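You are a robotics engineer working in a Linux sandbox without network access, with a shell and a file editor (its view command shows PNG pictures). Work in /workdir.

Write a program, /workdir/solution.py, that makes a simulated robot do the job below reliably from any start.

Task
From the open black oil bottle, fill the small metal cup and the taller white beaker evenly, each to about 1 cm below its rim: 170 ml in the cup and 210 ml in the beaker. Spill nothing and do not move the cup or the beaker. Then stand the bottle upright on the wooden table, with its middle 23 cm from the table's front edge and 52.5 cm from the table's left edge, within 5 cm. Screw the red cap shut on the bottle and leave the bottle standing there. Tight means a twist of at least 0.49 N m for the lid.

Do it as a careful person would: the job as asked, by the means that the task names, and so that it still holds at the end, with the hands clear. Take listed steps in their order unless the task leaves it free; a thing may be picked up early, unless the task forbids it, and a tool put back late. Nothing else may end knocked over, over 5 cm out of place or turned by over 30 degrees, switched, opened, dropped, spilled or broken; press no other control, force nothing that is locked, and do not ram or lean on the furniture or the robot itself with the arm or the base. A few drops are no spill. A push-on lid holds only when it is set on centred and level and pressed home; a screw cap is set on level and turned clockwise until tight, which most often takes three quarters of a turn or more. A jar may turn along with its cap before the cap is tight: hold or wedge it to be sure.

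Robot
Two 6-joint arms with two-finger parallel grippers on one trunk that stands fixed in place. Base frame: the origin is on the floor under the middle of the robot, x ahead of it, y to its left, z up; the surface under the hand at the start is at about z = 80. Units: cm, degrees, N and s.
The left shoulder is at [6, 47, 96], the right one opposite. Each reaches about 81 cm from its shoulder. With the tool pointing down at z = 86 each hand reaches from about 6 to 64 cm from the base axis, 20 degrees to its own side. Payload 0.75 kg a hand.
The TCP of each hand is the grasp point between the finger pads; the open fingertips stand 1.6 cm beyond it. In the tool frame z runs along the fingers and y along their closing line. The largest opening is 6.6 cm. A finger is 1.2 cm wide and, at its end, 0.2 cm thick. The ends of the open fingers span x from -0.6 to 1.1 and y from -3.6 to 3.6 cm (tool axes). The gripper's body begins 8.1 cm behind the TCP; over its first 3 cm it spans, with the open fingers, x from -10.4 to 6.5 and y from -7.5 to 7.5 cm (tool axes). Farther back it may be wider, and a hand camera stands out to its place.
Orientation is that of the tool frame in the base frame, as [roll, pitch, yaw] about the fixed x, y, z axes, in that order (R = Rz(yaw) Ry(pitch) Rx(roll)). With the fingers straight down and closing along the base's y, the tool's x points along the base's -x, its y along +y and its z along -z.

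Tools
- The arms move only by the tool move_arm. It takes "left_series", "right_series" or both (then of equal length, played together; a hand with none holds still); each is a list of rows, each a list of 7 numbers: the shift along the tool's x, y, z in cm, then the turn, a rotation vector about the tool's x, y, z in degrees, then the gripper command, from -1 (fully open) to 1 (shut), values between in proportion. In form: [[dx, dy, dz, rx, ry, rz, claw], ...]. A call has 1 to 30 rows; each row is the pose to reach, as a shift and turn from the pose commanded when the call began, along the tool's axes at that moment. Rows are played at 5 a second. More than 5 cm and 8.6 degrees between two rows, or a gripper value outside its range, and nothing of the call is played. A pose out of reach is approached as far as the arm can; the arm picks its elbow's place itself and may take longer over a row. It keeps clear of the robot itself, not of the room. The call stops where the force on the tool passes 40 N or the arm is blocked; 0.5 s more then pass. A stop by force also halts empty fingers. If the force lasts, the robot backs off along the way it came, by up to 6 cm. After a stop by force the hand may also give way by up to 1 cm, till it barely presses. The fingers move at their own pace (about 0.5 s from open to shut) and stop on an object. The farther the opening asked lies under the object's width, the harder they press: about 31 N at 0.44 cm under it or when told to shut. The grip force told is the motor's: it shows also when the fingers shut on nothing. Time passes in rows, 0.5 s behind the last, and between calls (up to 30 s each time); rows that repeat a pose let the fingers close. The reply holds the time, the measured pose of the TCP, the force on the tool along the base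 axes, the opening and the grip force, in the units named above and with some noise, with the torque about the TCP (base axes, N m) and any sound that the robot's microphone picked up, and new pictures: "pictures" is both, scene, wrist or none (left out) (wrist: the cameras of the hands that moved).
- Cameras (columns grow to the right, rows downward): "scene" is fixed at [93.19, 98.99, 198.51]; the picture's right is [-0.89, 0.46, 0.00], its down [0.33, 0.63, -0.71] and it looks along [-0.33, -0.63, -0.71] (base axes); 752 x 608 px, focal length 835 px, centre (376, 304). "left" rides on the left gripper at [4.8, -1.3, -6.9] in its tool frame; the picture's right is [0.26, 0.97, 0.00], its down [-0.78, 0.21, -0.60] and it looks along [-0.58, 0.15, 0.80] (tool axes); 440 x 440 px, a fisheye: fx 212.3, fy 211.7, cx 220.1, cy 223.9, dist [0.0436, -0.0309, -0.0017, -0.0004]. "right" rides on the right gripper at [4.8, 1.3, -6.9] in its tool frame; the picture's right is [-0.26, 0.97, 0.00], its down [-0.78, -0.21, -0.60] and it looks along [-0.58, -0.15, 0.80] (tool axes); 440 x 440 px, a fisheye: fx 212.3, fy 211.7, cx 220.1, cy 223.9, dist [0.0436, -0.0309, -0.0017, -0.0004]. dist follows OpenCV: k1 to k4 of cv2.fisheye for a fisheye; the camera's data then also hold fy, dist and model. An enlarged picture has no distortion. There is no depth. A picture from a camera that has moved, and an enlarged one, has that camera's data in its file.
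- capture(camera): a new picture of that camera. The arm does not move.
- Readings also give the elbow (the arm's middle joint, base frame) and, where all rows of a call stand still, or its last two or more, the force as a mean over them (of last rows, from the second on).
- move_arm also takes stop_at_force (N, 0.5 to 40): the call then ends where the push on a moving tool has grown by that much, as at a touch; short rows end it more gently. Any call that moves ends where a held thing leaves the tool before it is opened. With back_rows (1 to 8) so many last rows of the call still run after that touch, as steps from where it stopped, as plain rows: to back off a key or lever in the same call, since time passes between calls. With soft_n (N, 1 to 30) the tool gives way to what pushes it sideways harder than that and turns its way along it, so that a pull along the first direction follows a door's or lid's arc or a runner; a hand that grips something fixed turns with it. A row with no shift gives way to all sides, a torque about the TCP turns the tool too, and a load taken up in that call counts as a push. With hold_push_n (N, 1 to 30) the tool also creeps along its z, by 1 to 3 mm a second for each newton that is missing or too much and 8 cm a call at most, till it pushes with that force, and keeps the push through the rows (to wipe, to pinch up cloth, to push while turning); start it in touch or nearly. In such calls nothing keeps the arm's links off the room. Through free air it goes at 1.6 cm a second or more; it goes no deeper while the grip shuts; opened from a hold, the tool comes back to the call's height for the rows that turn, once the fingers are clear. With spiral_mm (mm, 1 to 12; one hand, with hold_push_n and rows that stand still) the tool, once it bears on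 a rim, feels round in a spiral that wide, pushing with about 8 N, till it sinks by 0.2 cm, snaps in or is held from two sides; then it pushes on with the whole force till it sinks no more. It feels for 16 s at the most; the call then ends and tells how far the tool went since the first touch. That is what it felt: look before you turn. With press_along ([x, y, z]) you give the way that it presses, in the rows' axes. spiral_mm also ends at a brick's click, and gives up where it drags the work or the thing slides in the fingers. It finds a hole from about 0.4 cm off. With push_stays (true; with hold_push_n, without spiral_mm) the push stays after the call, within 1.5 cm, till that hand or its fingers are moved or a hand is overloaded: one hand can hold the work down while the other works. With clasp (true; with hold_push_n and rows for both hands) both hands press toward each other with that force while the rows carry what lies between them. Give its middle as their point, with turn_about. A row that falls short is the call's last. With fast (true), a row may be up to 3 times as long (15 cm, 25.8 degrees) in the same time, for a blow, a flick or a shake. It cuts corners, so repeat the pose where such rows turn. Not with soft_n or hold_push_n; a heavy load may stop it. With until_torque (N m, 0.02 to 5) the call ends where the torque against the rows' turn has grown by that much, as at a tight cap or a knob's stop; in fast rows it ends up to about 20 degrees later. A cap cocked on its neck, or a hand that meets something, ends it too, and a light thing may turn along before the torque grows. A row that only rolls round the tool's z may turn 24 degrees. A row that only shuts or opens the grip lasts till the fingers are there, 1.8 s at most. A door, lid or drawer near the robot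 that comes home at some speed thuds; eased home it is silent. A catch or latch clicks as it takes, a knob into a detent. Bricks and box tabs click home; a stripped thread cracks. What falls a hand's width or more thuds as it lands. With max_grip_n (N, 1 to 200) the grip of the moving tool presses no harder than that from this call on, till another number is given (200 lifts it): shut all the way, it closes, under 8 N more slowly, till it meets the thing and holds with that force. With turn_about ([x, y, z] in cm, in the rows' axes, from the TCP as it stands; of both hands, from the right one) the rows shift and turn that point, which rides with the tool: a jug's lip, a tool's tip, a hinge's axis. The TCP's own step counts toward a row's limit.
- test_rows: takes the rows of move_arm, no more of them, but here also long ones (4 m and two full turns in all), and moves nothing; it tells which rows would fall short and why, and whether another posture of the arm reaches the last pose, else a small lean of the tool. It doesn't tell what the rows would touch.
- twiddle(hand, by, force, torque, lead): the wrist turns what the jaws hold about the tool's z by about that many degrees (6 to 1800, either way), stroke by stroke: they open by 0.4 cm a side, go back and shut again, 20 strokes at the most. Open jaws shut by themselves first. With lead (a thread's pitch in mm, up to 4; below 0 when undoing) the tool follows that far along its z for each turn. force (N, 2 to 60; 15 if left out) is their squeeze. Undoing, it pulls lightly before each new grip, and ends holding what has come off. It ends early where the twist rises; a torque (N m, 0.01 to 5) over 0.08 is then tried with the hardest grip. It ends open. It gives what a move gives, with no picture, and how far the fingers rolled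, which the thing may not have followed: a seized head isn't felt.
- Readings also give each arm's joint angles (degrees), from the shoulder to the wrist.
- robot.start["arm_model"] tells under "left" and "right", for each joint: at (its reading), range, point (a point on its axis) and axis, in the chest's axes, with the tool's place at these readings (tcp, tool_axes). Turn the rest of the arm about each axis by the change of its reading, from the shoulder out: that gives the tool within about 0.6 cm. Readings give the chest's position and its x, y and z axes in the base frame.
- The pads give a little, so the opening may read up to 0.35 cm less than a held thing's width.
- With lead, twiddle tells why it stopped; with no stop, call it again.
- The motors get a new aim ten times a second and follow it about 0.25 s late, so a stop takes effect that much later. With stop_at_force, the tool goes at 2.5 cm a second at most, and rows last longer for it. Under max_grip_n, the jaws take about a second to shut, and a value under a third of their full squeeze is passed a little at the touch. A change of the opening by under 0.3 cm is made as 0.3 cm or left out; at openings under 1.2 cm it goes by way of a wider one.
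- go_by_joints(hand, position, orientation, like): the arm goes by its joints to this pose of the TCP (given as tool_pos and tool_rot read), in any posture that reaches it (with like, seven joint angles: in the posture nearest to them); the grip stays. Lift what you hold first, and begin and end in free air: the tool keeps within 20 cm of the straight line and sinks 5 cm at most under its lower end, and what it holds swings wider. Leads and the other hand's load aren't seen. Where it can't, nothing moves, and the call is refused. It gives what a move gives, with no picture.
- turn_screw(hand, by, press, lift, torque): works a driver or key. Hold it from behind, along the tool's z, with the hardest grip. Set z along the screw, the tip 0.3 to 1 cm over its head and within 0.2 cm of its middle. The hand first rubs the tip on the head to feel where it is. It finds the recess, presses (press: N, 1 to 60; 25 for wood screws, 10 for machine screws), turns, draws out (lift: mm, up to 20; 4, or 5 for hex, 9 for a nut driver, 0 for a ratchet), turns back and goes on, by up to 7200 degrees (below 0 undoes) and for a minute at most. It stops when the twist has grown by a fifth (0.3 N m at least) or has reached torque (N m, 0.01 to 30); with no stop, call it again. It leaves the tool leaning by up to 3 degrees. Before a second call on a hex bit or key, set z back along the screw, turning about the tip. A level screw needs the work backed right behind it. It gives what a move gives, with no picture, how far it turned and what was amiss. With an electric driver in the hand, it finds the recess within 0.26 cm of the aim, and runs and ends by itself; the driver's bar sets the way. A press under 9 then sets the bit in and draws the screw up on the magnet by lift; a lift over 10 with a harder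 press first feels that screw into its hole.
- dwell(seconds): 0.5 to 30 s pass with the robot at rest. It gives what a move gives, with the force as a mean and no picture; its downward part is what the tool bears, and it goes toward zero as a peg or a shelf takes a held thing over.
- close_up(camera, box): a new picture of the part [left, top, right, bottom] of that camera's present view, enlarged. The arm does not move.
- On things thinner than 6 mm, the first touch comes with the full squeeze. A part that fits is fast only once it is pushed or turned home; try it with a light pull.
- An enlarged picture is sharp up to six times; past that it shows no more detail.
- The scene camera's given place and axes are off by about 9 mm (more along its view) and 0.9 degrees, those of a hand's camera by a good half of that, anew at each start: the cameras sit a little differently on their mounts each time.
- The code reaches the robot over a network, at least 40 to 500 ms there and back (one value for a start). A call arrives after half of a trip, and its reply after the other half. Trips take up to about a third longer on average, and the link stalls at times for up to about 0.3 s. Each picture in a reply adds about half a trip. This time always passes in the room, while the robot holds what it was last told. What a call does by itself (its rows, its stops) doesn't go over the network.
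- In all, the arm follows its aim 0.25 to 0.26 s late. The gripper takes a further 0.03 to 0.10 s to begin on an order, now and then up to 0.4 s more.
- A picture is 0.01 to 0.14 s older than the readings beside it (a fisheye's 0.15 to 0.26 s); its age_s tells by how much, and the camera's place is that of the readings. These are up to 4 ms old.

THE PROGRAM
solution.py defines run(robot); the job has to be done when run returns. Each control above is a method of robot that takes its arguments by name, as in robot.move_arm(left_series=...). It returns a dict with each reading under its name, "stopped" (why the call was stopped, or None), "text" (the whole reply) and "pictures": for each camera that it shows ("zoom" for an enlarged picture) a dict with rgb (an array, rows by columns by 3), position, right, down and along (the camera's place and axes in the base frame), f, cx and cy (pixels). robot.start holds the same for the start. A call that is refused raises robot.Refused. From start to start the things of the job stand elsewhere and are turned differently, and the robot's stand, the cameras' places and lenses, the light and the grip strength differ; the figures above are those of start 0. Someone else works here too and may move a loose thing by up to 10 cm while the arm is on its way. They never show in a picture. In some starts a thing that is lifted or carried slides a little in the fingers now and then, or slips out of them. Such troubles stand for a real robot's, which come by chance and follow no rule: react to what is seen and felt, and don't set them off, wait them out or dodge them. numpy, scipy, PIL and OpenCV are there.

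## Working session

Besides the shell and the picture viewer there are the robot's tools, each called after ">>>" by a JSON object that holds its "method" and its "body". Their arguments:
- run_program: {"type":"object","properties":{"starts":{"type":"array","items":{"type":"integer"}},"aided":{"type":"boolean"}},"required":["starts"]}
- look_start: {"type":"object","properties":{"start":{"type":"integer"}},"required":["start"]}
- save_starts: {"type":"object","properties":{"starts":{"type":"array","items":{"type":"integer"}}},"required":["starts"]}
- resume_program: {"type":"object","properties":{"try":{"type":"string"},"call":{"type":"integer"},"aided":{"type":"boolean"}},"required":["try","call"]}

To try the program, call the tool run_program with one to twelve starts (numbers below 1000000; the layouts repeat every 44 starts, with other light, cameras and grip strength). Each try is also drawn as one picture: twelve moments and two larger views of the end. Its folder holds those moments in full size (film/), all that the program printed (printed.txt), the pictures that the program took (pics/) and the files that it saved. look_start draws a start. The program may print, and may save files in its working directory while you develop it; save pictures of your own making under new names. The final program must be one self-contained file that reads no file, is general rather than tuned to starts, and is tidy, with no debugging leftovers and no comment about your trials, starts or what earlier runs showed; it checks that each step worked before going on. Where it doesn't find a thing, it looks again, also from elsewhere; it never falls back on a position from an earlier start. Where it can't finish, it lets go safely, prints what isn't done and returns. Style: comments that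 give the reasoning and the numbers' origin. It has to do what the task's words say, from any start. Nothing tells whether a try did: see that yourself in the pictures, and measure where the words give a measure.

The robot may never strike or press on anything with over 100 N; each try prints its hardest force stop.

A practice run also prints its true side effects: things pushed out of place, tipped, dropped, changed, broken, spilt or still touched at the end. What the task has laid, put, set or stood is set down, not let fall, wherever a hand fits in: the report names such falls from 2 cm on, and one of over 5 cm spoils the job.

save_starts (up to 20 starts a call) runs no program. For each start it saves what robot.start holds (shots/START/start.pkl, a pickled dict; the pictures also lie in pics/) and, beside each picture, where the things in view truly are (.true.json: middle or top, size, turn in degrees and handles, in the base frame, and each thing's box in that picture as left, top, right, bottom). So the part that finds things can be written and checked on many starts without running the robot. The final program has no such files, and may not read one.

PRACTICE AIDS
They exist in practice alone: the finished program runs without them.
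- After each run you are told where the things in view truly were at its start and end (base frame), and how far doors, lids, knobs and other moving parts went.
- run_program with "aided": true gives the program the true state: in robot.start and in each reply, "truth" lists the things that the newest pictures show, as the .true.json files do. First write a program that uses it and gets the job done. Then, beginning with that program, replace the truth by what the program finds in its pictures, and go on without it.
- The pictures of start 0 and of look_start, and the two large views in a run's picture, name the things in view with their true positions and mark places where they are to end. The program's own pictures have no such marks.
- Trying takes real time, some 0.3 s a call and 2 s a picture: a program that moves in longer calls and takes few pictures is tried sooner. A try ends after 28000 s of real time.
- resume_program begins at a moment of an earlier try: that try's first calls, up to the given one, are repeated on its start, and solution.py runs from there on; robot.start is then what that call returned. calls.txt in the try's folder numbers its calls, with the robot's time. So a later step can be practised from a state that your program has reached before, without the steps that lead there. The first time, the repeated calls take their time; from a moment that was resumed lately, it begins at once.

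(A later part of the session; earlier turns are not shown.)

```bash
cd /workdir && cat src/a_base.py src/b_arm.py src/c_view.py
```

```text
import contextlib
import copy
import math

import cv2
import numpy as np
from scipy import ndimage
from scipy.optimize import least_squares
from scipy.sparse.csgraph import dijkstra
from scipy.spatial.distance import cdist
from scipy.spatial.transform import Rotation

UP = np.array([0.0, 0.0, 1.0])


class Unfinished(Exception):
    """A step can't be done; the text says why."""


class Setback(Exception):
    """Something is not as planned; the step may be planned and tried anew."""


# ---------------------------------------------------------------------------------------------
# Geometry. A pose is a 4 x 4 matrix; lengths are in cm and angles in degrees.
# ---------------------------------------------------------------------------------------------

def unit(v):
    v = np.asarray(v, float)
    return v / np.linalg.norm(v, axis=-1, keepdims=True)


def rot_y(a):
    c, s = math.cos(math.radians(a)), math.sin(math.radians(a))
    return np.array([[c, 0.0, s], [0.0, 1.0, 0.0], [-s, 0.0, c]])


def rot_z(a):
    c, s = math.cos(math.radians(a)), math.sin(math.radians(a))
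    return np.array([[c, -s, 0.0], [s, c, 0.0], [0.0, 0.0, 1.0]])


def rot_vec(v):
    return cv2.Rodrigues(np.radians(np.asarray(v, float)))[0]


def vec_of(R):
    return Rotation.from_matrix(R).as_rotvec(degrees=True)


def heading(a):
    return rot_z(a)[:, 0]


def azimuth(v):
    return math.degrees(math.atan2(v[1], v[0]))


def wrap(a, period=360.0):
    return (a + period / 2) % period - period / 2


def angle_between(a, b):
    return math.degrees(math.acos(np.clip(unit(a) @ unit(b), -1.0, 1.0)))


def pose(R=None, p=(0.0, 0.0, 0.0)):
    T = np.eye(4)
    if R is not None:
        T[:3, :3] = R
    T[:3, 3] = p
    return T


def inverse(T):
    return pose(T[:3, :3].T, -T[:3, :3].T @ T[:3, 3])


def apply(T, points):
    return np.asarray(points, float) @ T[:3, :3].T + T[:3, 3]


def shifted(T, d):
    return pose(T[:3, :3], T[:3, 3] + d)


def turned(T, v, about):
    """T turned by the rotation vector v (base axes) about a point."""
    R = rot_vec(v)
    return pose(R @ T[:3, :3], about + R @ (T[:3, 3] - about))


def gap(A, B):
    """Distance and angle between two poses."""
    cos = (np.trace(A[:3, :3].T @ B[:3, :3]) - 1) / 2
    return np.linalg.norm(A[:3, 3] - B[:3, 3]), math.degrees(math.acos(np.clip(cos, -1, 1)))


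def blend(A, B, t):
    R = A[:3, :3] @ rot_vec(t * vec_of(A[:3, :3].T @ B[:3, :3]))
    return pose(R, (1 - t) * A[:3, 3] + t * B[:3, 3])


def line(A, B, step=2.5, turn=5.0):
    """Poses from just after A up to B, evenly spaced."""
    d, a = gap(A, B)
    n = max(1, math.ceil(max(d / step, a / turn)))
    return [blend(A, B, (i + 1) / n) for i in range(n)]


def tool_axes(az, pitch):
    """Fingers toward azimuth az and pitched down by pitch, with the hand's camera below them."""
    return rot_z(az) @ rot_y(90.0 + pitch)


# ---------------------------------------------------------------------------------------------
# The arms
# ---------------------------------------------------------------------------------------------

JOINTS = [0, 1, 3, 4, 5, 6]     # the third of the seven joints in the readings is a dummy
OPEN, SHUT = -1.0, 1.0
FULL_OPENING = 6.6
# Half width of each joint's friction band, unloaded: it stays put until its command is this far off.
FRICTION = np.array([0.16, 0.25, 0.42, 0.15, 0.25, 0.17])
# The shoulder's burden is the torque of gravity on it, in degrees of sag. Lifting a bottle at growing
# reach shows that its motor lifts freely up to this burden, slowly at 0.1 more and not at all at 0.2 more.
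EASY_BURDEN = 2.25


class Kinematics:
    """Closed-form model of one arm (waist, shoulder, elbow, three wrist axes through a point)."""

    def __init__(self, start, side):
        m = start["arm_model"][side]
        chest = np.array(start["chest position"])
        pts = np.array(m["point"]) + chest
        self.sign = m["axis"][0][2]                     # the left arm's readings are mirrored
        self.shoulder = pts[1]
        self.upper = np.linalg.norm(pts[3] - pts[1])
        self.fore = np.linalg.norm(pts[5] - pts[3])
        self.hand = np.linalg.norm(np.array(m["tcp"]) + chest - pts[5])
        upper = rot_z(-self.sign * m["at"][0]) @ (pts[3] - pts[1])
        self.bend = math.degrees(math.atan2(upper[0], upper[2])) - m["at"][1]
        self.low, self.high = np.array(m["range"])[JOINTS].T

    def moved(self, offset, shift):
        """This arm with its joints' zeros off by offset and its base by shift."""
        kin = copy.copy(self)
        kin.shoulder, kin.low, kin.high = self.shoulder + shift, self.low + offset, self.high + offset
        return kin

    def chain(self, q):
        """Elbow, wrist and tool pose at the joint angles q."""
        waist = rot_z(self.sign * q[0])
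        elbow = self.shoulder + self.upper * (waist @ rot_y(q[1] + self.bend))[:, 2]
        fore = waist @ rot_y(q[1] + q[2])
        wrist = elbow + self.fore * fore[:, 2]
        R = fore @ rot_z(self.sign * q[3]) @ rot_y(q[4]) @ rot_z(self.sign * q[5])
        return elbow, wrist, pose(R, wrist + self.hand * R[:, 2])

    def solve(self, T):
        """Both wrist solutions for a pose, elbow up; joint ranges are not applied."""
        w = T[:3, 3] - self.hand * T[:3, 2] - self.shoulder
        d = math.sqrt(w @ w)
        if not 12.0 < d < self.upper + self.fore - 0.05:
            return []
        az = azimuth(w)
        lean = math.degrees(math.atan2(math.hypot(w[0], w[1]), w[2]))
        a = math.degrees(math.acos((self.upper ** 2 + d * d - self.fore ** 2) / (2 * self.upper * d)))
        b = math.degrees(math.acos((self.fore ** 2 + d * d - self.upper ** 2) / (2 * self.fore * d)))
        q1 = lean - a - self.bend
        M = (rot_z(az) @ rot_y(lean + b)).T @ T[:3, :3]
        pitch = math.degrees(math.acos(max(-1.0, min(1.0, M[2, 2]))))
        r1 = math.degrees(math.atan2(M[1, 2], M[0, 2]))
        r2 = math.degrees(math.atan2(M[2, 1], -M[2, 0]))
        s = self.sign
        return [np.array([s * az, q1, lean + b - q1, wrap(s * (r1 + f)), k * pitch, wrap(s * (r2 + f))])
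                for k, f in ((1, 0.0), (-1, 180.0))]

    def sag(self, q, load):
        """How far the joints' commands must lie beyond q to bear the arm and a load (kg). The factors
        (degrees per cm of lever) come from comparing commands with readings in free air."""
        elbow, wrist, T = self.chain(q)
        upper, fore, hand = np.diff([self.shoulder, elbow, wrist, T[:3, 3]], axis=0) @ heading(self.sign * q[0])
        forearm = rot_z(self.sign * q[0]) @ rot_y(q[1] + q[2])
        droop = (0.4 + load) * np.array([T[1, 2], -T[0, 2], 0.0])
        return np.array([
            0.0, -0.1 - 0.035 * upper - 0.021 * fore - 0.008 * hand - 0.017 * load * (upper + fore + hand),
            -0.013 * fore - 0.005 * hand - 0.008 * load * (fore + hand),
            self.sign * forearm[:, 2] @ droop, (forearm @ rot_z(self.sign * q[3]))[:, 1] @ droop, 0.0])

    def burden(self, q, load):
        return -self.sag(q, load)[1]

    def margin(self, q):
        """Degrees to the nearest joint stop, to the stretched elbow or to the straight wrist."""
        return min((q - self.low).min(), (self.high - q).min(), q[2] - self.bend - 8.0,
                   abs(q[4]) - 8.0)

    def follow(self, q, poses):
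        """Joint angles along a path of poses that begins near q, or None where it breaks."""
        out = []
        for T in poses:
            near = [s for s in self.solve(T) if s[4] * q[4] > 0]
            if not near:
                return None
            nxt = q + wrap(near[0] - q)
            if np.abs(nxt - q).max() > 45.0:
                return None
            out.append(nxt)
            q = nxt
        return out


# One sigma of the six joint offsets (degrees), and of the arm's place in the scene camera's frame (cm).
ERROR_SPREAD = np.array([1.2, 1.2, 1.2, 2.5, 1.5, 2.5, 1.5, 1.5, 0.6])

# The gripper as balls (x, y, z, radius in tool axes): wrist and motor, the fingers' rails, the
# camera, and the block opposite the camera. Their bounds are those given for the gripper's body.
GRIPPER_BALLS = np.array(
    [[0, 0, -20, 4.5], [0, 0, -16, 4.2], [0, 0, -12, 4.0]]
    + [[x, y, -9.6, 2.2] for x in (-1.5, 1.5) for y in (-5.6, -2.8, 0.0, 2.8, 5.6)]
    + [[4.6, 0, -8.8, 2.4], [4.2, 0, -12, 2.4], [-5, 0, -12, 3.0], [-7.8, 0, -10.5, 3.2], [-8.2, 0, -13.5, 3.2]])
# One finger, with y from its pad.
FINGER_BALLS = np.array([[0.3, 0.2, 1.1, 0.6], [0.3, 0.45, -0.3, 0.8], [0.2, 0.9, -2.0, 1.2],
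                         [0.9, 1.6, -4.3, 1.6], [-0.9, 1.5, -4.5, 1.5], [1.0, 1.8, -6.5, 1.9],
                         [-1.0, 1.8, -6.5, 1.9]])


def hand_balls(opening):
    finger = FINGER_BALLS + [0, opening / 2, 0, 0]
    return np.concatenate([GRIPPER_BALLS, finger, finger * [1, -1, 1, 1]])


def placed(T, balls):
    return np.column_stack([apply(T, balls[:, :3]), balls[:, 3]])


def body_balls(kin, q, opening):
    """The whole arm as balls in the base frame: five each for upper arm and forearm, then the hand."""
    elbow, wrist, T = kin.chain(q)
    t = np.linspace(0.0, 0.8, 5)[:, None]
    links = np.concatenate([kin.shoulder + t * (elbow - kin.shoulder), elbow + t * (wrist - elbow)])
    return np.concatenate([np.column_stack([links, [5.5, 5, 5, 5, 5.5, 6, 5.5, 4.5, 4.5, 4.5]]),
                           placed(T, hand_balls(opening))])


# ---------------------------------------------------------------------------------------------
# Pictures
# ---------------------------------------------------------------------------------------------

class View:
    """A picture with its camera. T is the camera's pose (x right, y down, z along the view)."""

    def __init__(self, data, camera):
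        self.camera = camera
        self.rgb = np.asarray(data["rgb"])
        self.f = np.array([data["f"], data.get("fy", data["f"])], float)
        self.c = np.array([data["cx"], data["cy"]], float) - 0.5    # pixel middles are whole numbers
        self.dist = np.asarray(data["dist"]) if data.get("model") == "fisheye" else None
        u, _, vt = np.linalg.svd(np.array([data["right"], data["down"], data["along"]], float).T)
        self.given = pose(u @ vt, data["position"])
        self.T = self.given
        self.pixels = self.rgb.astype(np.float32)
        self.hidden = np.zeros(self.rgb.shape[:2], np.uint8)
        if self.dist is not None:       # a fisheye's picture is round
            self.hidden[:] = 1
            cv2.circle(self.hidden, tuple(int(v) for v in self.c), int(1.06 * self.f[0]), 0, -1)
        self.maps = {}
        # The weakest edge that counts: a few times what the picture's grain alone gives.
        slope = ndimage.gaussian_filter(self.pixels.mean(2), 1.2, order=(0, 1))
        self.grain = max(1.0, 4.0 * float(np.percentile(np.abs(slope), 40)))

    def copy(self):
        """The same picture with its own mask of what is hidden."""
        view = copy.copy(self)
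        view.hidden, view.maps = self.hidden.copy(), {}
        return view

    def usable(self, uv):
        """Whether these pixels lie in the picture and nothing known hides them."""
        h, w = self.hidden.shape
        u, v = np.rint(uv[..., 0]).astype(int), np.rint(uv[..., 1]).astype(int)
        inside = (u >= 3) & (u < w - 3) & (v >= 3) & (v < h - 3)
        return inside & (self.hidden[np.clip(v, 0, h - 1), np.clip(u, 0, w - 1)] == 0)

    def warp(self, t):
        k, s = self.dist, t * t
        return t * (1 + s * (k[0] + s * (k[1] + s * (k[2] + s * k[3]))))

    def project(self, points, T=None):
        T = self.T if T is None else T
        p = (np.asarray(points, float) - T[:3, 3]) @ T[:3, :3]
        if self.dist is None:
            return self.c + self.f * p[..., :2] / np.maximum(p[..., 2:], 1e-3)
        r = np.maximum(np.linalg.norm(p[..., :2], axis=-1, keepdims=True), 1e-9)
        t = np.arctan2(r, p[..., 2:])
        return self.c + self.f * p[..., :2] / r * (self.warp(np.minimum(t, 1.4)) + np.maximum(t - 1.4, 0))

    def rays(self, uv):
        xy = (np.asarray(uv, float) - self.c) / self.f
        if self.dist is None:
            return unit(np.concatenate([xy, np.ones_like(xy[..., :1])], -1)) @ self.T[:3, :3].T
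        r = np.maximum(np.linalg.norm(xy, axis=-1, keepdims=True), 1e-9)
        grid = np.linspace(0.0, 1.4, 400)
        t = np.interp(r, self.warp(grid), grid)
        return np.concatenate([xy / r * np.sin(t), np.cos(t)], -1) @ self.T[:3, :3].T

    def on_plane(self, uv, z):
        d = self.rays(uv)
        return self.T[:3, 3] + d * (z - self.T[2, 3]) / np.minimum(d[..., 2:], -1e-3)
```

```bash
cd /workdir && cat src/g_hand.py src/h_find.py src/i_scene.py
```

```text
# ---------------------------------------------------------------------------------------------
# Moving the hands
# ---------------------------------------------------------------------------------------------

class Hand:
    """One arm. Its readings lie some degrees from the truth, nearly all of it a fixed offset in
    each joint. Those are fitted to what its camera sees, and joints and pose have them added."""

    def __init__(self, rig, side):
        self.rig, self.side = rig, side
        self.nominal = self.kin = Kinematics(rig.robot.start, side)
        self.errors = np.zeros(9)       # six joint offsets and the base's shift in the scene's frame
        self.fixes = []                 # (joint readings, camera pose as seen, its weight)
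        self.claw = OPEN
        self.commanded = self.read_pose     # move_arm's rows count from this
        self.in_step = False            # whether that is known exactly
        self.edges = np.zeros((2, 6))   # learnt corrections to each friction band's two edges
        self.load = 0.0                 # kg in the fingers
        self.touching = False           # whether the hand or its load rests against something
        self.held = None                # the thing in the fingers
        self.width = 0.0                # the opening on it
        self.grasp = self.taken = np.eye(4)     # its pose in the tool's frame, now and as it was taken
        self.slide = np.zeros(6)        # the fitted step between these two
        self.mount = inverse(self.read_pose) @ View(rig.robot.start["pictures"][side], side).given

    def reading(self, name):
        return self.rig.last[f"{self.side}_{name}"]

    @property
    def read_pose(self):
        R = Rotation.from_euler("xyz", self.reading("tool_rot"), degrees=True).as_matrix()
        return pose(R, self.reading("tool_pos"))

    @property
    def read_joints(self):
        """The joint readings are rounded to 0.1 degree; the tool's pose gives them finer."""
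        q = np.array(self.reading("joint angles"))[JOINTS]
        finer = self.nominal.follow(q, [self.read_pose])
        return finer[0] if finer and np.abs(finer[0] - q).max() < 0.3 else q

    @property
    def joints(self):
        return self.read_joints + self.errors[:6]

    @property
    def pose(self):
        return self.kin.chain(self.joints)[2]

    @property
    def opening(self):
        return self.reading("opening")

    def add_fix(self, camera, covariance):
        """Takes in that the camera is now seen at this pose (covariance: shift in cm and turn in
        degrees, base axes). Fixed offsets leave about 0.15 cm and 0.25 degrees unexplained."""
        covariance = covariance + np.diag([0.15] * 3 + [0.25] * 3) ** 2
        self.fixes.append((self.read_joints, camera, np.linalg.cholesky(np.linalg.inv(covariance)).T))

        def misses(errors):
            kin, out = self.nominal.moved(errors[:6], errors[6:]), [errors / ERROR_SPREAD]
            for age, (q, seen, weight) in enumerate(reversed(self.fixes[-8:])):
                T = kin.chain(q + errors[:6])[2] @ self.mount
                miss = np.concatenate([T[:3, 3] - seen[:3, 3], vec_of(T[:3, :3] @ seen[:3, :3].T)])
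                out.append(weight @ miss * (1.0 if age else 2.0))   # the newest is the nearest
            return np.concatenate(out)

        self.errors = least_squares(misses, self.errors, loss="soft_l1", f_scale=2.0).x
        self.kin = self.nominal.moved(self.errors[:6], self.errors[6:])

    def play(self, poses, claw=None, **options):
        """Commands the poses (as readings), one a row. Returns why the robot stopped, or None."""
        if claw is not None:
            self.claw = claw
        # A row may be 5 cm and 8.6 degrees long at most.
        poses = [T for A, B in zip([self.commanded] + poses, poses) for T in line(A, B, 4.8, 8.3)]
        for i in range(0, len(poses), 30):
            part = poses[i:i + 30]
            steps = [inverse(self.commanded) @ T for T in part]
            rows = [[*map(float, D[:3, 3]), *map(float, vec_of(D[:3, :3])), float(self.claw)]
                    for D in steps]
            stopped = self.rig.call("move_arm", **{f"{self.side}_series": rows}, **options)["stopped"]
            trace(self, part)  #DBG
            if stopped:
                # The robot now commands the pose it had reached, and the joints have sunk from there.
                q = self.joints
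                sunk = np.clip(-self.kin.sag(q, self.load) / self.band(q), -1.0, 1.0)
                self.commanded, self.in_step = self.order(q, sunk), False
                self.synchronise()
                return stopped
            self.commanded = part[-1]
        return None

    def band(self, q):
        """Half the width of the joints' friction bands, which grow with what the joints bear."""
        band = FRICTION * (1.0 + self.load)
        band[1] = FRICTION[1] + 0.5 * self.kin.burden(q, self.load)
        return band

    def order(self, q, slack=0.0):
        """The command that brings the arm to q; slack is the way each joint is going, from -1 to 1."""
        lead = slack * self.band(q) + (self.edges[0] * (1 - slack) + self.edges[1] * (1 + slack)) / 2
        return self.nominal.chain(q - self.errors[:6] + self.kin.sag(q, self.load) + lead)[2]

    def learn(self, q, slack):
        """Corrects, by how far each joint ended from q, the edge of its band at which it was driven."""
        miss, band = q - self.joints, self.band(q)
        for edge, way in ((0, -1.0), (1, 1.0)):
            driven = way * slack > 0.9
            own = self.edges[edge] = np.clip(self.edges[edge] + 0.8 * miss * driven, -0.8, 0.8)
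            # A band's width is known to a half, so the other edge is dragged along.
            self.edges[1 - edge] = np.clip(self.edges[1 - edge], own - band, own + band)

    def drive(self, path, speed=14.0, spin=28.0, **options):
        """Moves through closely spaced postures, with a soft start and end (at most speed cm/s and
        spin degrees/s). Each joint's command leads by its friction band in the way it goes, and in
        the end returns to the band's middle, where the joint doesn't creep."""
        knots = np.array([self.joints] + list(path))
        poses = [self.kin.chain(q)[2] for q in knots]
        steps, turns = np.array(list(map(gap, poses[:-1], poses[1:]))), np.diff(knots, axis=0)
        overload = [self.kin.burden(q, self.load) - EASY_BURDEN for q in knots[1:]]
        lifting = np.interp(overload, [-0.05, 0.03, 0.11], [42.0, 8.0, 2.0])     # degrees/s
        cost = np.max([steps[:, 0] / speed, steps[:, 1] / spin, np.abs(turns).max(1) / (1.5 * spin),
                       -turns[:, 1] / lifting], axis=0)
        ends = np.concatenate([[0.0], np.cumsum(cost + 1e-6)])
        n = max(1, math.ceil(ends[-1] * 5 * math.pi / 2))
        times = ends[-1] * (1 - np.cos(math.pi * np.arange(n + 1) / n)) / 2
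        joints = np.stack([np.interp(times, ends, column) for column in knots.T], 1)
        slack, commands = np.zeros(6), []
        for before, q in zip(joints, joints[1:]):
            slack = np.clip(slack + (q - before) / 0.04, -1.0, 1.0)
            commands.append(self.order(q, slack))
        stopped = self.play(commands + [commands[-1]] * 2 + [self.order(joints[-1])], **options)
        DBG['miss'] = (joints[-1] - self.joints).round(2), slack.round(), self.edges.round(1).tolist()  #DBG
        print('     miss', *DBG['miss'], round(overload[-1] + EASY_BURDEN, 2), file=MOVES, flush=True)  #DBG
        if not stopped and not self.touching and "out of reach" not in self.rig.last["text"]:
            self.learn(joints[-1], slack)
        return stopped

    def move(self, T, **options):
        """Moves straight to a pose."""
        path = self.kin.follow(self.joints, line(self.pose, T, 1.0, 2.0))
        if path is None:
            raise Setback(f"the {self.side} arm has no straight way to where it should go")
        return self.drive(path, **options)

    def settle(self, T, within=0.15, tries=3, **options):
        """Corrects until the hand is at T."""
        for _ in range(tries):
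            d, a = gap(self.pose, T)
            if d < within and a < 5 * within:
                break
            stopped = self.move(T, speed=4.0, spin=12.0, **options)
            if stopped:
                return stopped
        return None

    def lower(self, T, most, lag):
        """Goes straight down from T, by most cm at most, until the hand is left lag cm behind (the
        soft joints then press with about 6 N a cm). Returns how far it sank."""
        self.touching = True
        for depth in np.arange(0.4, most + lag + 0.4, 0.4):
            self.move(shifted(T, -depth * UP), speed=2.0)
            if depth - (T[2, 3] - self.pose[2, 3]) > lag:
                break
        return T[2, 3] - self.pose[2, 3]

    def jump(self, q):
        """Goes by the joints to the posture q."""
        T = self.order(q)
        like = np.zeros(7)
        like[JOINTS] = q - self.errors[:6]
        angles = Rotation.from_matrix(T[:3, :3]).as_euler("xyz", degrees=True)
        reply = self.rig.call("go_by_joints", hand=self.side, position=T[:3, 3].tolist(),
                              orientation=angles.tolist(), like=like.tolist())
        self.in_step = not reply["stopped"]
        self.commanded = T if self.in_step else self.read_pose

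    def synchronise(self, lifts=(0.0,)):
        """Rows count from the pose last commanded, which at the start and after a stop no reading
        tells. A move by the joints, here to where the arm already is, names its pose outright."""
        for lift in lifts:
            if not self.in_step:
                with contextlib.suppress(self.rig.robot.Refused):
                    self.jump(self.joints - [0.5 * lift, lift, 0, 0, 0, 0])

    def grip(self, claw, rows=1, **options):
        return self.play([self.commanded] * rows, claw=claw, **options)

    def hold(self, thing, grasp):
        self.held, self.grasp, self.width = thing, grasp, self.opening
        self.taken, self.slide = grasp, np.zeros(6)
        self.load, self.edges = thing.weight, np.zeros((2, 6))

    def let_go(self):
        """Opens the fingers, with the command set to where the unloaded arm stays put."""
        thing, self.held = self.held, None
        self.load, self.edges = 0.0, np.zeros((2, 6))
        self.play([self.order(self.joints)], claw=self.claw)
        self.grip(OPEN, 2)
        return thing

    def balls(self):
        balls = body_balls(self.kin, self.joints, self.opening)
        if self.held:
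            return np.concatenate([balls, placed(self.pose @ self.grasp, self.held.balls)])
        return balls


class Rig:
    """The robot with its newest readings."""

    def __init__(self, robot):
        self.robot = robot
        self.last = dict(robot.start)
        self.left, self.right = Hand(self, "left"), Hand(self, "right")
        self.hands = (self.right, self.left)

    def call(self, name, **arguments):
        reply = getattr(self.robot, name)(**arguments)
        self.last.update(reply)
        return reply

    def other(self, hand):
        return self.left if hand is self.right else self.right

    def look(self, camera):
        return View(self.call("capture", camera=camera)["pictures"][camera], camera)

    def zoom(self, view, points, margin=0.2, most=6.0):
        """An enlarged picture of the part of a camera's view that holds the points."""
        uv = view.project(points)
        size = np.array(view.rgb.shape[1::-1], float)
        middle = (uv.min(0) + uv.max(0)) / 2
        share = np.clip(((uv.max(0) - uv.min(0)) * (1 + 2 * margin) / size).max(), 1 / most, 0.9)
        half = size * share / 2
        middle = np.clip(middle, half, size - half)
        box = [float(v) for v in (*(middle - half), *(middle + half))]
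        near = View(self.call("close_up", camera=view.camera, box=box)["pictures"]["zoom"], view.camera)
        near.T = view.T @ inverse(view.given) @ near.given
        return near


# ---------------------------------------------------------------------------------------------
# Finding the table and the things on it
# ---------------------------------------------------------------------------------------------

def hide_balls(view, balls, grow=0.0):
    """Marks what balls (base frame) cover in a picture."""
    ring = circle(0.0, 1.0, 16)
    for ball in balls:
        to = ball[:3] - view.T[:3, 3]
        if to @ view.T[:3, 2] > ball[3] + grow:
            side = unit(np.cross(to, [0.01, 0.02, 1.0]))
            rim = ball[:3] + (ball[3] + grow) * ring @ np.array([side, np.cross(unit(to), side), to])
            cv2.fillConvexPoly(view.hidden, np.clip(view.project(rim), -3000, 3000).astype(np.int32), 1)
    view.maps.clear()


def grid(xs, ys, z):
    return np.stack(np.meshgrid(xs, ys, [z], indexing="ij"), -1)[:, :, 0]


def ramp(x, zero, one):
    return np.clip((x - zero) / (one - zero), 0.0, 1.0)


def rough_table(view):
    """The table's pose, by laying its rectangle over the orange of the picture seen from above."""
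    xs, ys = np.arange(0.0, 120.0), np.arange(-110.0, 110.0)
    uv = view.project(grid(xs, ys, TABLE_Z))
    r, _, b = np.moveaxis(sample(cv2.GaussianBlur(view.pixels, (0, 0), 1.5), uv), 2, 0)
    # Wood has less than 0.55 as much blue as red; floor, robot and wall have 0.7 or more.
    wood = ((2 * ramp(b / (r + 1), 0.72, 0.58) * ramp(r, 40, 70) - 1) * view.usable(uv)).astype(np.float32)
    border = 5
    mask = np.pad(np.ones((int(TABLE_DEPTH), int(TABLE_WIDTH)), np.float32), border, constant_values=-1)
    score = cv2.matchTemplate(wood, mask, cv2.TM_CCORR)
    i, j = np.unravel_index(score.argmax(), score.shape)
    if score[i, j] < 0.2 * TABLE_DEPTH * TABLE_WIDTH:
        return None
    return pose(None, [xs[i] + (mask.shape[0] - 1) / 2, ys[j] + (mask.shape[1] - 1) / 2, TABLE_Z])


def wood_colour(view, table):
    uv = view.project(apply(table, grid(np.linspace(-27, 27, 28), np.linspace(-50, 50, 50), 0.0)))
    colours = sample(view.pixels, uv)[view.usable(uv)]
    return np.median(colours, 0) if len(colours) else np.median(view.pixels, (0, 1))


# How much a colour, as a share of the wood's in each channel, looks like each thing. Anything
# grey has well over the wood's share of blue; the cap has about half its share of green.
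def looks_black(c):
    return ramp(c[..., 2] / c[..., 0], 1.1, 1.35) * (0.4 + 0.6 * ramp(c[..., 0], 0.55, 0.35))


def looks_grey(c):
    return ramp(c[..., 2] / c[..., 0], 1.03, 1.25) * ramp(c[..., 0], 0.15, 0.35)


def looks_red(c):
    return ramp(c[..., 1] / c[..., 0], 0.9, 0.7)


class Thing:
    """A thing of the job. T is its pose as last seen (origin under its middle), or None."""

    def __init__(self, name, shape, looks, boxes=None, balls=None, weight=0.0):
        self.name, self.shape, self.looks = name, shape, looks
        self.round = boxes is None
        self.boxes = boxes              # as an obstacle: (half length, half width, height) each
        self.balls, self.weight = balls, weight     # as a load
        self.T = None

    @property
    def place(self):
        return self.T[:3, 3]

    @property
    def top(self):
        return apply(self.T, [0.0, 0.0, self.shape.height])

    def standing(self, T, shift, turn=0.0):
        """A node for it standing on the table near T."""
        return Node(T, (shift, shift, 0, 0, 0, 0 if self.round else turn))

    def distance(self, points, T):
        p = (points - T[:3, 3]) @ T[:3, :3]
        if self.round:
            out = np.hypot(p[:, 0], p[:, 1]) - self.shape.high[0]
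            return np.hypot(np.maximum(out, 0), np.maximum(p[:, 2] - self.shape.height, 0))
        return np.linalg.norm(np.maximum(np.abs(p)[:, None] - self.boxes, 0), axis=2).min(1)

    def corners(self, T=None):
        """Few points whose hull is nearly the thing."""
        rings = [r[::len(r) // 8] for r in self.shape.rings]
        return apply(self.T if T is None else T, np.concatenate(rings if self.round else rings[2::3]))


class Vessel(Thing):
    """inside is the height of its floor, and its inner radius at the floor and at the rim."""

    def __init__(self, name, shape, wanted, inside):
        super().__init__(name, shape, looks_grey)
        self.wanted, self.filled = wanted, 0.0      # ml
        self.floor, self.narrow, self.wide = inside
        self.dry = {}                   # its inner colour while empty, by camera

    def radius(self, z):
        return self.narrow + (self.wide - self.narrow) * (z - self.floor) / (self.shape.height - self.floor)

    def volume(self, z):
        r = self.radius(z)
        return math.pi * (z - self.floor) * (self.narrow ** 2 + self.narrow * r + r * r) / 3


def candidates(view, thing, table, near=None, reach=0.0):
    """Poses on the table where outline and colour speak for the thing, best first, with scores."""
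    colours = (cv2.GaussianBlur(view.pixels, (0, 0), 1.0) + 3) / (wood_colour(view, table) + 3)
    likeness = np.where(view.hidden, 0.3, thing.looks(colours)).astype(np.float32)
    shape, found, step = thing.shape, [], 0.6
    tile = grid(np.arange(-7.2, 7.3, step), np.arange(-7.2, 7.3, step), 0.0).reshape(-1, 1, 3)
    for middle in apply(table, grid(np.arange(-22.5, 23, 15), np.arange(-45, 46, 15), 0.0)).reshape(-1, 3):
        if near is not None and np.abs(middle - near)[:2].max() > reach + 7.5:
            continue
        ppcm = view.f[0] / np.linalg.norm(middle - view.T[:3, 3])
        inside = shape.middle + np.outer(np.linspace(-0.4, 0.45, 8), UP * shape.height)
        colour = sample(likeness, view.project(middle + tile + inside)).mean(1)
        spots = middle + tile[colour > 0.25]
        for yaw in [0.0] if thing.round else np.arange(0.0, 180.0, 10.0):
            if not len(spots):
                break
            T = pose(rot_z(yaw), middle)
            points, outward = shape.outline(apply(inverse(T), view.T[:3, 3]), 48)
            normal = unit(view.project(apply(T, points + 0.01 * outward)) - view.project(apply(T, points)))
            uv = view.project(spots + points @ T[:3, :3].T)
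            score = edge_score(view, shape.channels, uv, normal, 1, max(2, round(step * ppcm)))
            score += 0.4 * colour[colour > 0.25]
            found += [(score[k], pose(T[:3, :3], spots[k, 0])) for k in np.argsort(-score)[:40:4]]
    best = []
    for score, T in sorted(found, key=lambda f: -f[0]):
        if near is None or np.linalg.norm(T[:2, 3] - near[:2]) <= reach:
            if all(gap(T, other)[0] > 4.0 for _, other in best):
                best.append((score, T))
        if len(best) == 3:
            break
    return best


class Scene:
    """What is known of the table and its things. Its frame is the base frame as the scene camera
    sees it, which is a centimetre or two off; the arms are calibrated to that same frame."""

    def __init__(self, rig):
        self.rig = rig
        self.camera = self.table = None
        self.bottle = Thing("bottle", BOTTLE, looks_black, BOTTLE_BOXES, BOTTLE_BALLS, FULL_WEIGHT)
        self.cup = Vessel("cup", CUP, 170.0, (0.15, 2.67, 3.15))
        self.beaker = Vessel("beaker", BEAKER, 210.0, (0.3, 2.85, 3.19))
        self.cap = Thing("cap", CAP, looks_red, balls=CAP_BALLS)
        self.things = [self.bottle, self.cup, self.beaker, self.cap]
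        # Up to this tilt nothing runs out. The oil comes at about 86 degrees, so there is room for
        # a bottle that is 200 ml fuller.
        self.dry_tilt = 80.0
        self.cap_tried = False          # whether the cap may be on the bottle

    @property
    def neck(self):
        """The point on the table under the neck of the standing bottle, or None if it doesn't stand."""
        hand = self.rig.right
        if hand.held and hand.touching:     # the right hand steadies it
            return np.append(apply(hand.pose @ hand.grasp, NECK_TOP * UP)[:2], TABLE_Z)
        return self.bottle.place if self.bottle in self.standing() else None

    @property
    def capped(self):
        return self.cap in self.standing() and self.cap.place[2] > TABLE_Z + 10.0

    @property
    def goal(self):
        """23 cm from the table's front edge and 52.5 cm from its left one."""
        return self.table[:3, 3] + [23.0 - TABLE_DEPTH / 2, TABLE_WIDTH / 2 - 52.5, 0.0]

    def standing(self):
        """The things whose place is known and that no hand holds."""
        return [t for t in self.things if t.T is not None and all(h.held is not t for h in self.rig.hands)]

    def hide_arms(self, view, but=None, loads=True):
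        for hand in self.rig.hands:
            if hand.held and loads:
                hide_shape(view, hand.held.shape, hand.pose @ hand.grasp, 3)
            balls = body_balls(hand.kin, hand.joints, hand.opening)
            if hand.side == view.camera:
                hide_fingers(view, hand.pose, hand.opening)
                balls = balls[:7]
            if but is not None:         # only what is nearer than this point can hide it
                eye = view.T[:3, 3]
                balls = balls[np.linalg.norm(balls[:, :3] - eye, axis=1) < np.linalg.norm(but - eye) + 4]
            hide_balls(view, balls, 0.3 if hand.fixes else 2.0)

    def hide_things(self, view, behind, T):
        """Hides the things that stand between the camera and the thing behind, at pose T."""
        eye = view.T[:3, 3]
        for thing in self.standing():
            nearer = np.linalg.norm((thing.place - eye)[:2]) < np.linalg.norm((T[:3, 3] - eye)[:2])
            if thing is not behind and nearer and gap(thing.T, T)[0] > 3.5:
                hide_shape(view, thing.shape, thing.T)

    def view(self, hand=None):
        """A new picture from the scene camera or a hand's, with the arms marked as hidden."""
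        view = self.rig.look(hand.side if hand else "scene")
        if hand:
            view.T = hand.pose @ hand.mount
        elif self.camera is not None:
            view.T = self.camera
        self.hide_arms(view)
        return view

    def find_table(self):
        """Fits the table and the scene camera's pose to the table's edges."""
        view = self.view()
        rough = rough_table(view)
        if rough is None:
            return False
        # The camera is off by 0.9 cm, more along its view, and 0.9 degrees; the table stands square.
        camera = Node(view.given, (0.55, 0.55, 1.4, 0.55, 0.55, 0.55), axes=view.given[:3, :3])
        table = Node(rough, (2, 2, 0, 0, 0, 0.3))
        sight = Sight(view, camera, TABLE, table, 0.1, 300)
        search([sight], [camera, table])
        refine([sight], [camera, table])
        if sight.match < 0.7 or sight.shown < 0.4:
            return False
        self.camera, self.table = camera.T, table.T
        return True

    def fit(self, view, thing, T, shift=0.6, turn=6.0):
        """Fits a standing thing near T to a picture. Returns its pose and the sight."""
        node = thing.standing(T, shift, turn)
        sight = Sight(view, Node(view.T), thing.shape, node, 0.05 if thing.round else 0.12)
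        ppcm = view.f[0] / np.linalg.norm(T[:3, 3] - view.T[:3, 3])
        search([sight], [node], max(1, round(ppcm / 8)), (5, 5, 3, 3, 2), 500)
        refine([sight], [node])
        return node.T, sight

    def close_view(self, view, thing, T, margin=0.25):
        near = self.rig.zoom(view, thing.corners(T), margin)
        self.hide_arms(near, apply(T, thing.shape.middle))
        self.hide_things(near, thing, T)
        return near

    def is_there(self, view, thing):
        """Whether a picture shows the thing where it was last seen; None if too little is in view."""
        view = view.copy()
        self.hide_things(view, thing, thing.T)
        node = thing.standing(thing.T, 0.15, 1.0)
        sight = Sight(view, Node(view.T), thing.shape, node, 0.05 if thing.round else 0.12)
        refine([sight], [node], (1.5, 1.0, 1.0))
        if sight.shown < 0.4:
            return None
        return sight.match > 0.55 and gap(node.T, thing.T)[0] < 0.5

    def find(self, view, thing):
        """Seeks a thing anywhere on the table and confirms it in an enlarged picture."""
        free = view.copy()
        for other in self.standing():
            if other is not thing:
                hide_shape(free, other.shape, other.T, 1)
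        places = candidates(free, thing, self.table)
        if thing is self.cap and self.neck is not None and self.cap_tried:
            places.insert(0, (1.0, pose(None, self.neck + SEATED * UP)))
        for score, T in places:
            if score < 0.6 or any(o is not thing and gap(o.T, T)[0] < 4.0 for o in self.standing()):
                continue
            near = self.close_view(view, thing, T)
            T, sight = self.fit(near, thing, T)
            if sight.match < 0.6 or sight.shown < 0.5:
                continue
            if thing in (self.cup, self.beaker):    # they look alike but for 1.5 cm of height
                twin = self.cup if thing is self.beaker else self.beaker
                if self.fit(near, twin, T, 1.2)[1].match > sight.match:
                    continue
            thing.T = T
            return True
        return False

    def update(self, view=None):
        """Checks that the standing things are where they were, and seeks those that aren't.
        Returns the things that are no longer where they were."""
        view = view or self.view()
        doubted = {t: t.T for t in self.standing() if self.is_there(view, t) is False}
        for thing in doubted:
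            thing.T = None
        for thing in self.things:
            if thing.T is None:
                self.find(view, thing)
        return [t for t, T in doubted.items() if t.T is None or gap(t.T, T)[0] > 0.5
                or abs(wrap(azimuth(t.T[:3, 0]) - azimuth(T[:3, 0]), 180)) > 4.0]

    def track(self, hand, view, steady=0.0):
        """Corrects a hand's grasp by a picture of what it holds. The thing can slide along the pads
        and swing about the closing line; across the pads only the arm's own small error remains."""
        tool, thing = hand.pose, hand.held
        across = 0.05 if hand.side == view.camera else 0.25
        node = Node(tool @ hand.taken, (0.7, across, 0.7, 0, 5.0, 0), apply(inverse(hand.taken), PADS), tool[:3, :3])
        node.x = hand.slide.copy()
        sight = Sight(view, Node(view.T), thing.shape, node, 0.03 if thing.round else 0.1)
        refine([sight], [node])
        if sight.match < 0.6:
            ppcm = view.f[0] / np.linalg.norm(tool[:3, 3] - view.T[:3, 3])
            search([sight], [node], max(1, round(ppcm / 8)), (9, 9, 5, 5, 3, 3, 2), 800)
            refine([sight], [node])
        DBG['track'] = f'{sight.match:.2f} {sight.shown:.2f} {(node.x * node.spread)[[0, 1, 2, 4]].round(1)}'  #DBG
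        if sight.match < 0.45 or sight.shown < 0.15:
            return False
        # Within the scatter of single fits, the estimate is only nudged.
        moved = np.linalg.norm(apply(node.T, thing.shape.height * UP)
                               - apply(tool @ hand.grasp, thing.shape.height * UP))
        node.x = hand.slide + (node.x - hand.slide) * (0.25 if moved < steady else 1.0)
        hand.slide, hand.grasp = node.x, inverse(tool) @ node.T
        return True

    def fit_mount(self, hand):
        """Finds how the hand's camera truly sits (off by some 0.5 cm) from the fingers' edges."""
        view = self.rig.look(hand.side)
        camera = Node(hand.mount, (0.45, 0.35, 0.45, 0.3, 0.3, 0.3))
        sight = Sight(view, camera, finger_edges(hand.opening), Node(np.eye(4)), 0.02)
        search([sight], [camera], 1, (17, 17, 9, 9, 5, 5, 3, 3, 2, 2))
        refine([sight], [camera])
        if sight.match > 0.6:
            hand.mount = camera.T
        return sight.match > 0.6

    def fix(self, hand):
        """Calibrates an arm by what its camera sees of the table and the things."""
        view = self.view(hand)
        shift, turn = (0.7, 1.2) if hand.fixes else (1.5, 3.0)
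        camera = Node(view.T, (shift,) * 3 + (turn,) * 3)
        table = Node(self.table, (0.4, 0.4, 0, 0, 0, 0.2))
        sights = [Sight(view, camera, TABLE, table, 0.1, 200)]
        for thing in self.standing():
            own = view.copy()
            self.hide_things(own, thing, thing.T)
            sights.append(Sight(own, camera, thing.shape, thing.standing(thing.T, 0.15, 1.5),
                                0.05 if thing.round else 0.12, 40 if thing is self.cap else 100))
        nodes = [camera] + [s.thing for s in sights]
        search(sights, nodes, 1, (17, 17, 9, 9, 5, 5, 3, 3, 2, 2)[2 if hand.fixes else 0:])
        covariance = refine(sights, nodes)[:6, :6] * np.outer(camera.spread, camera.spread)
        seen = [s for s in sights if s.shown > 0.25]
        if len(seen) < 2 or np.mean([s.match for s in seen]) < 0.6:
            return False
        hand.add_fix(camera.T, covariance)
        return True
```

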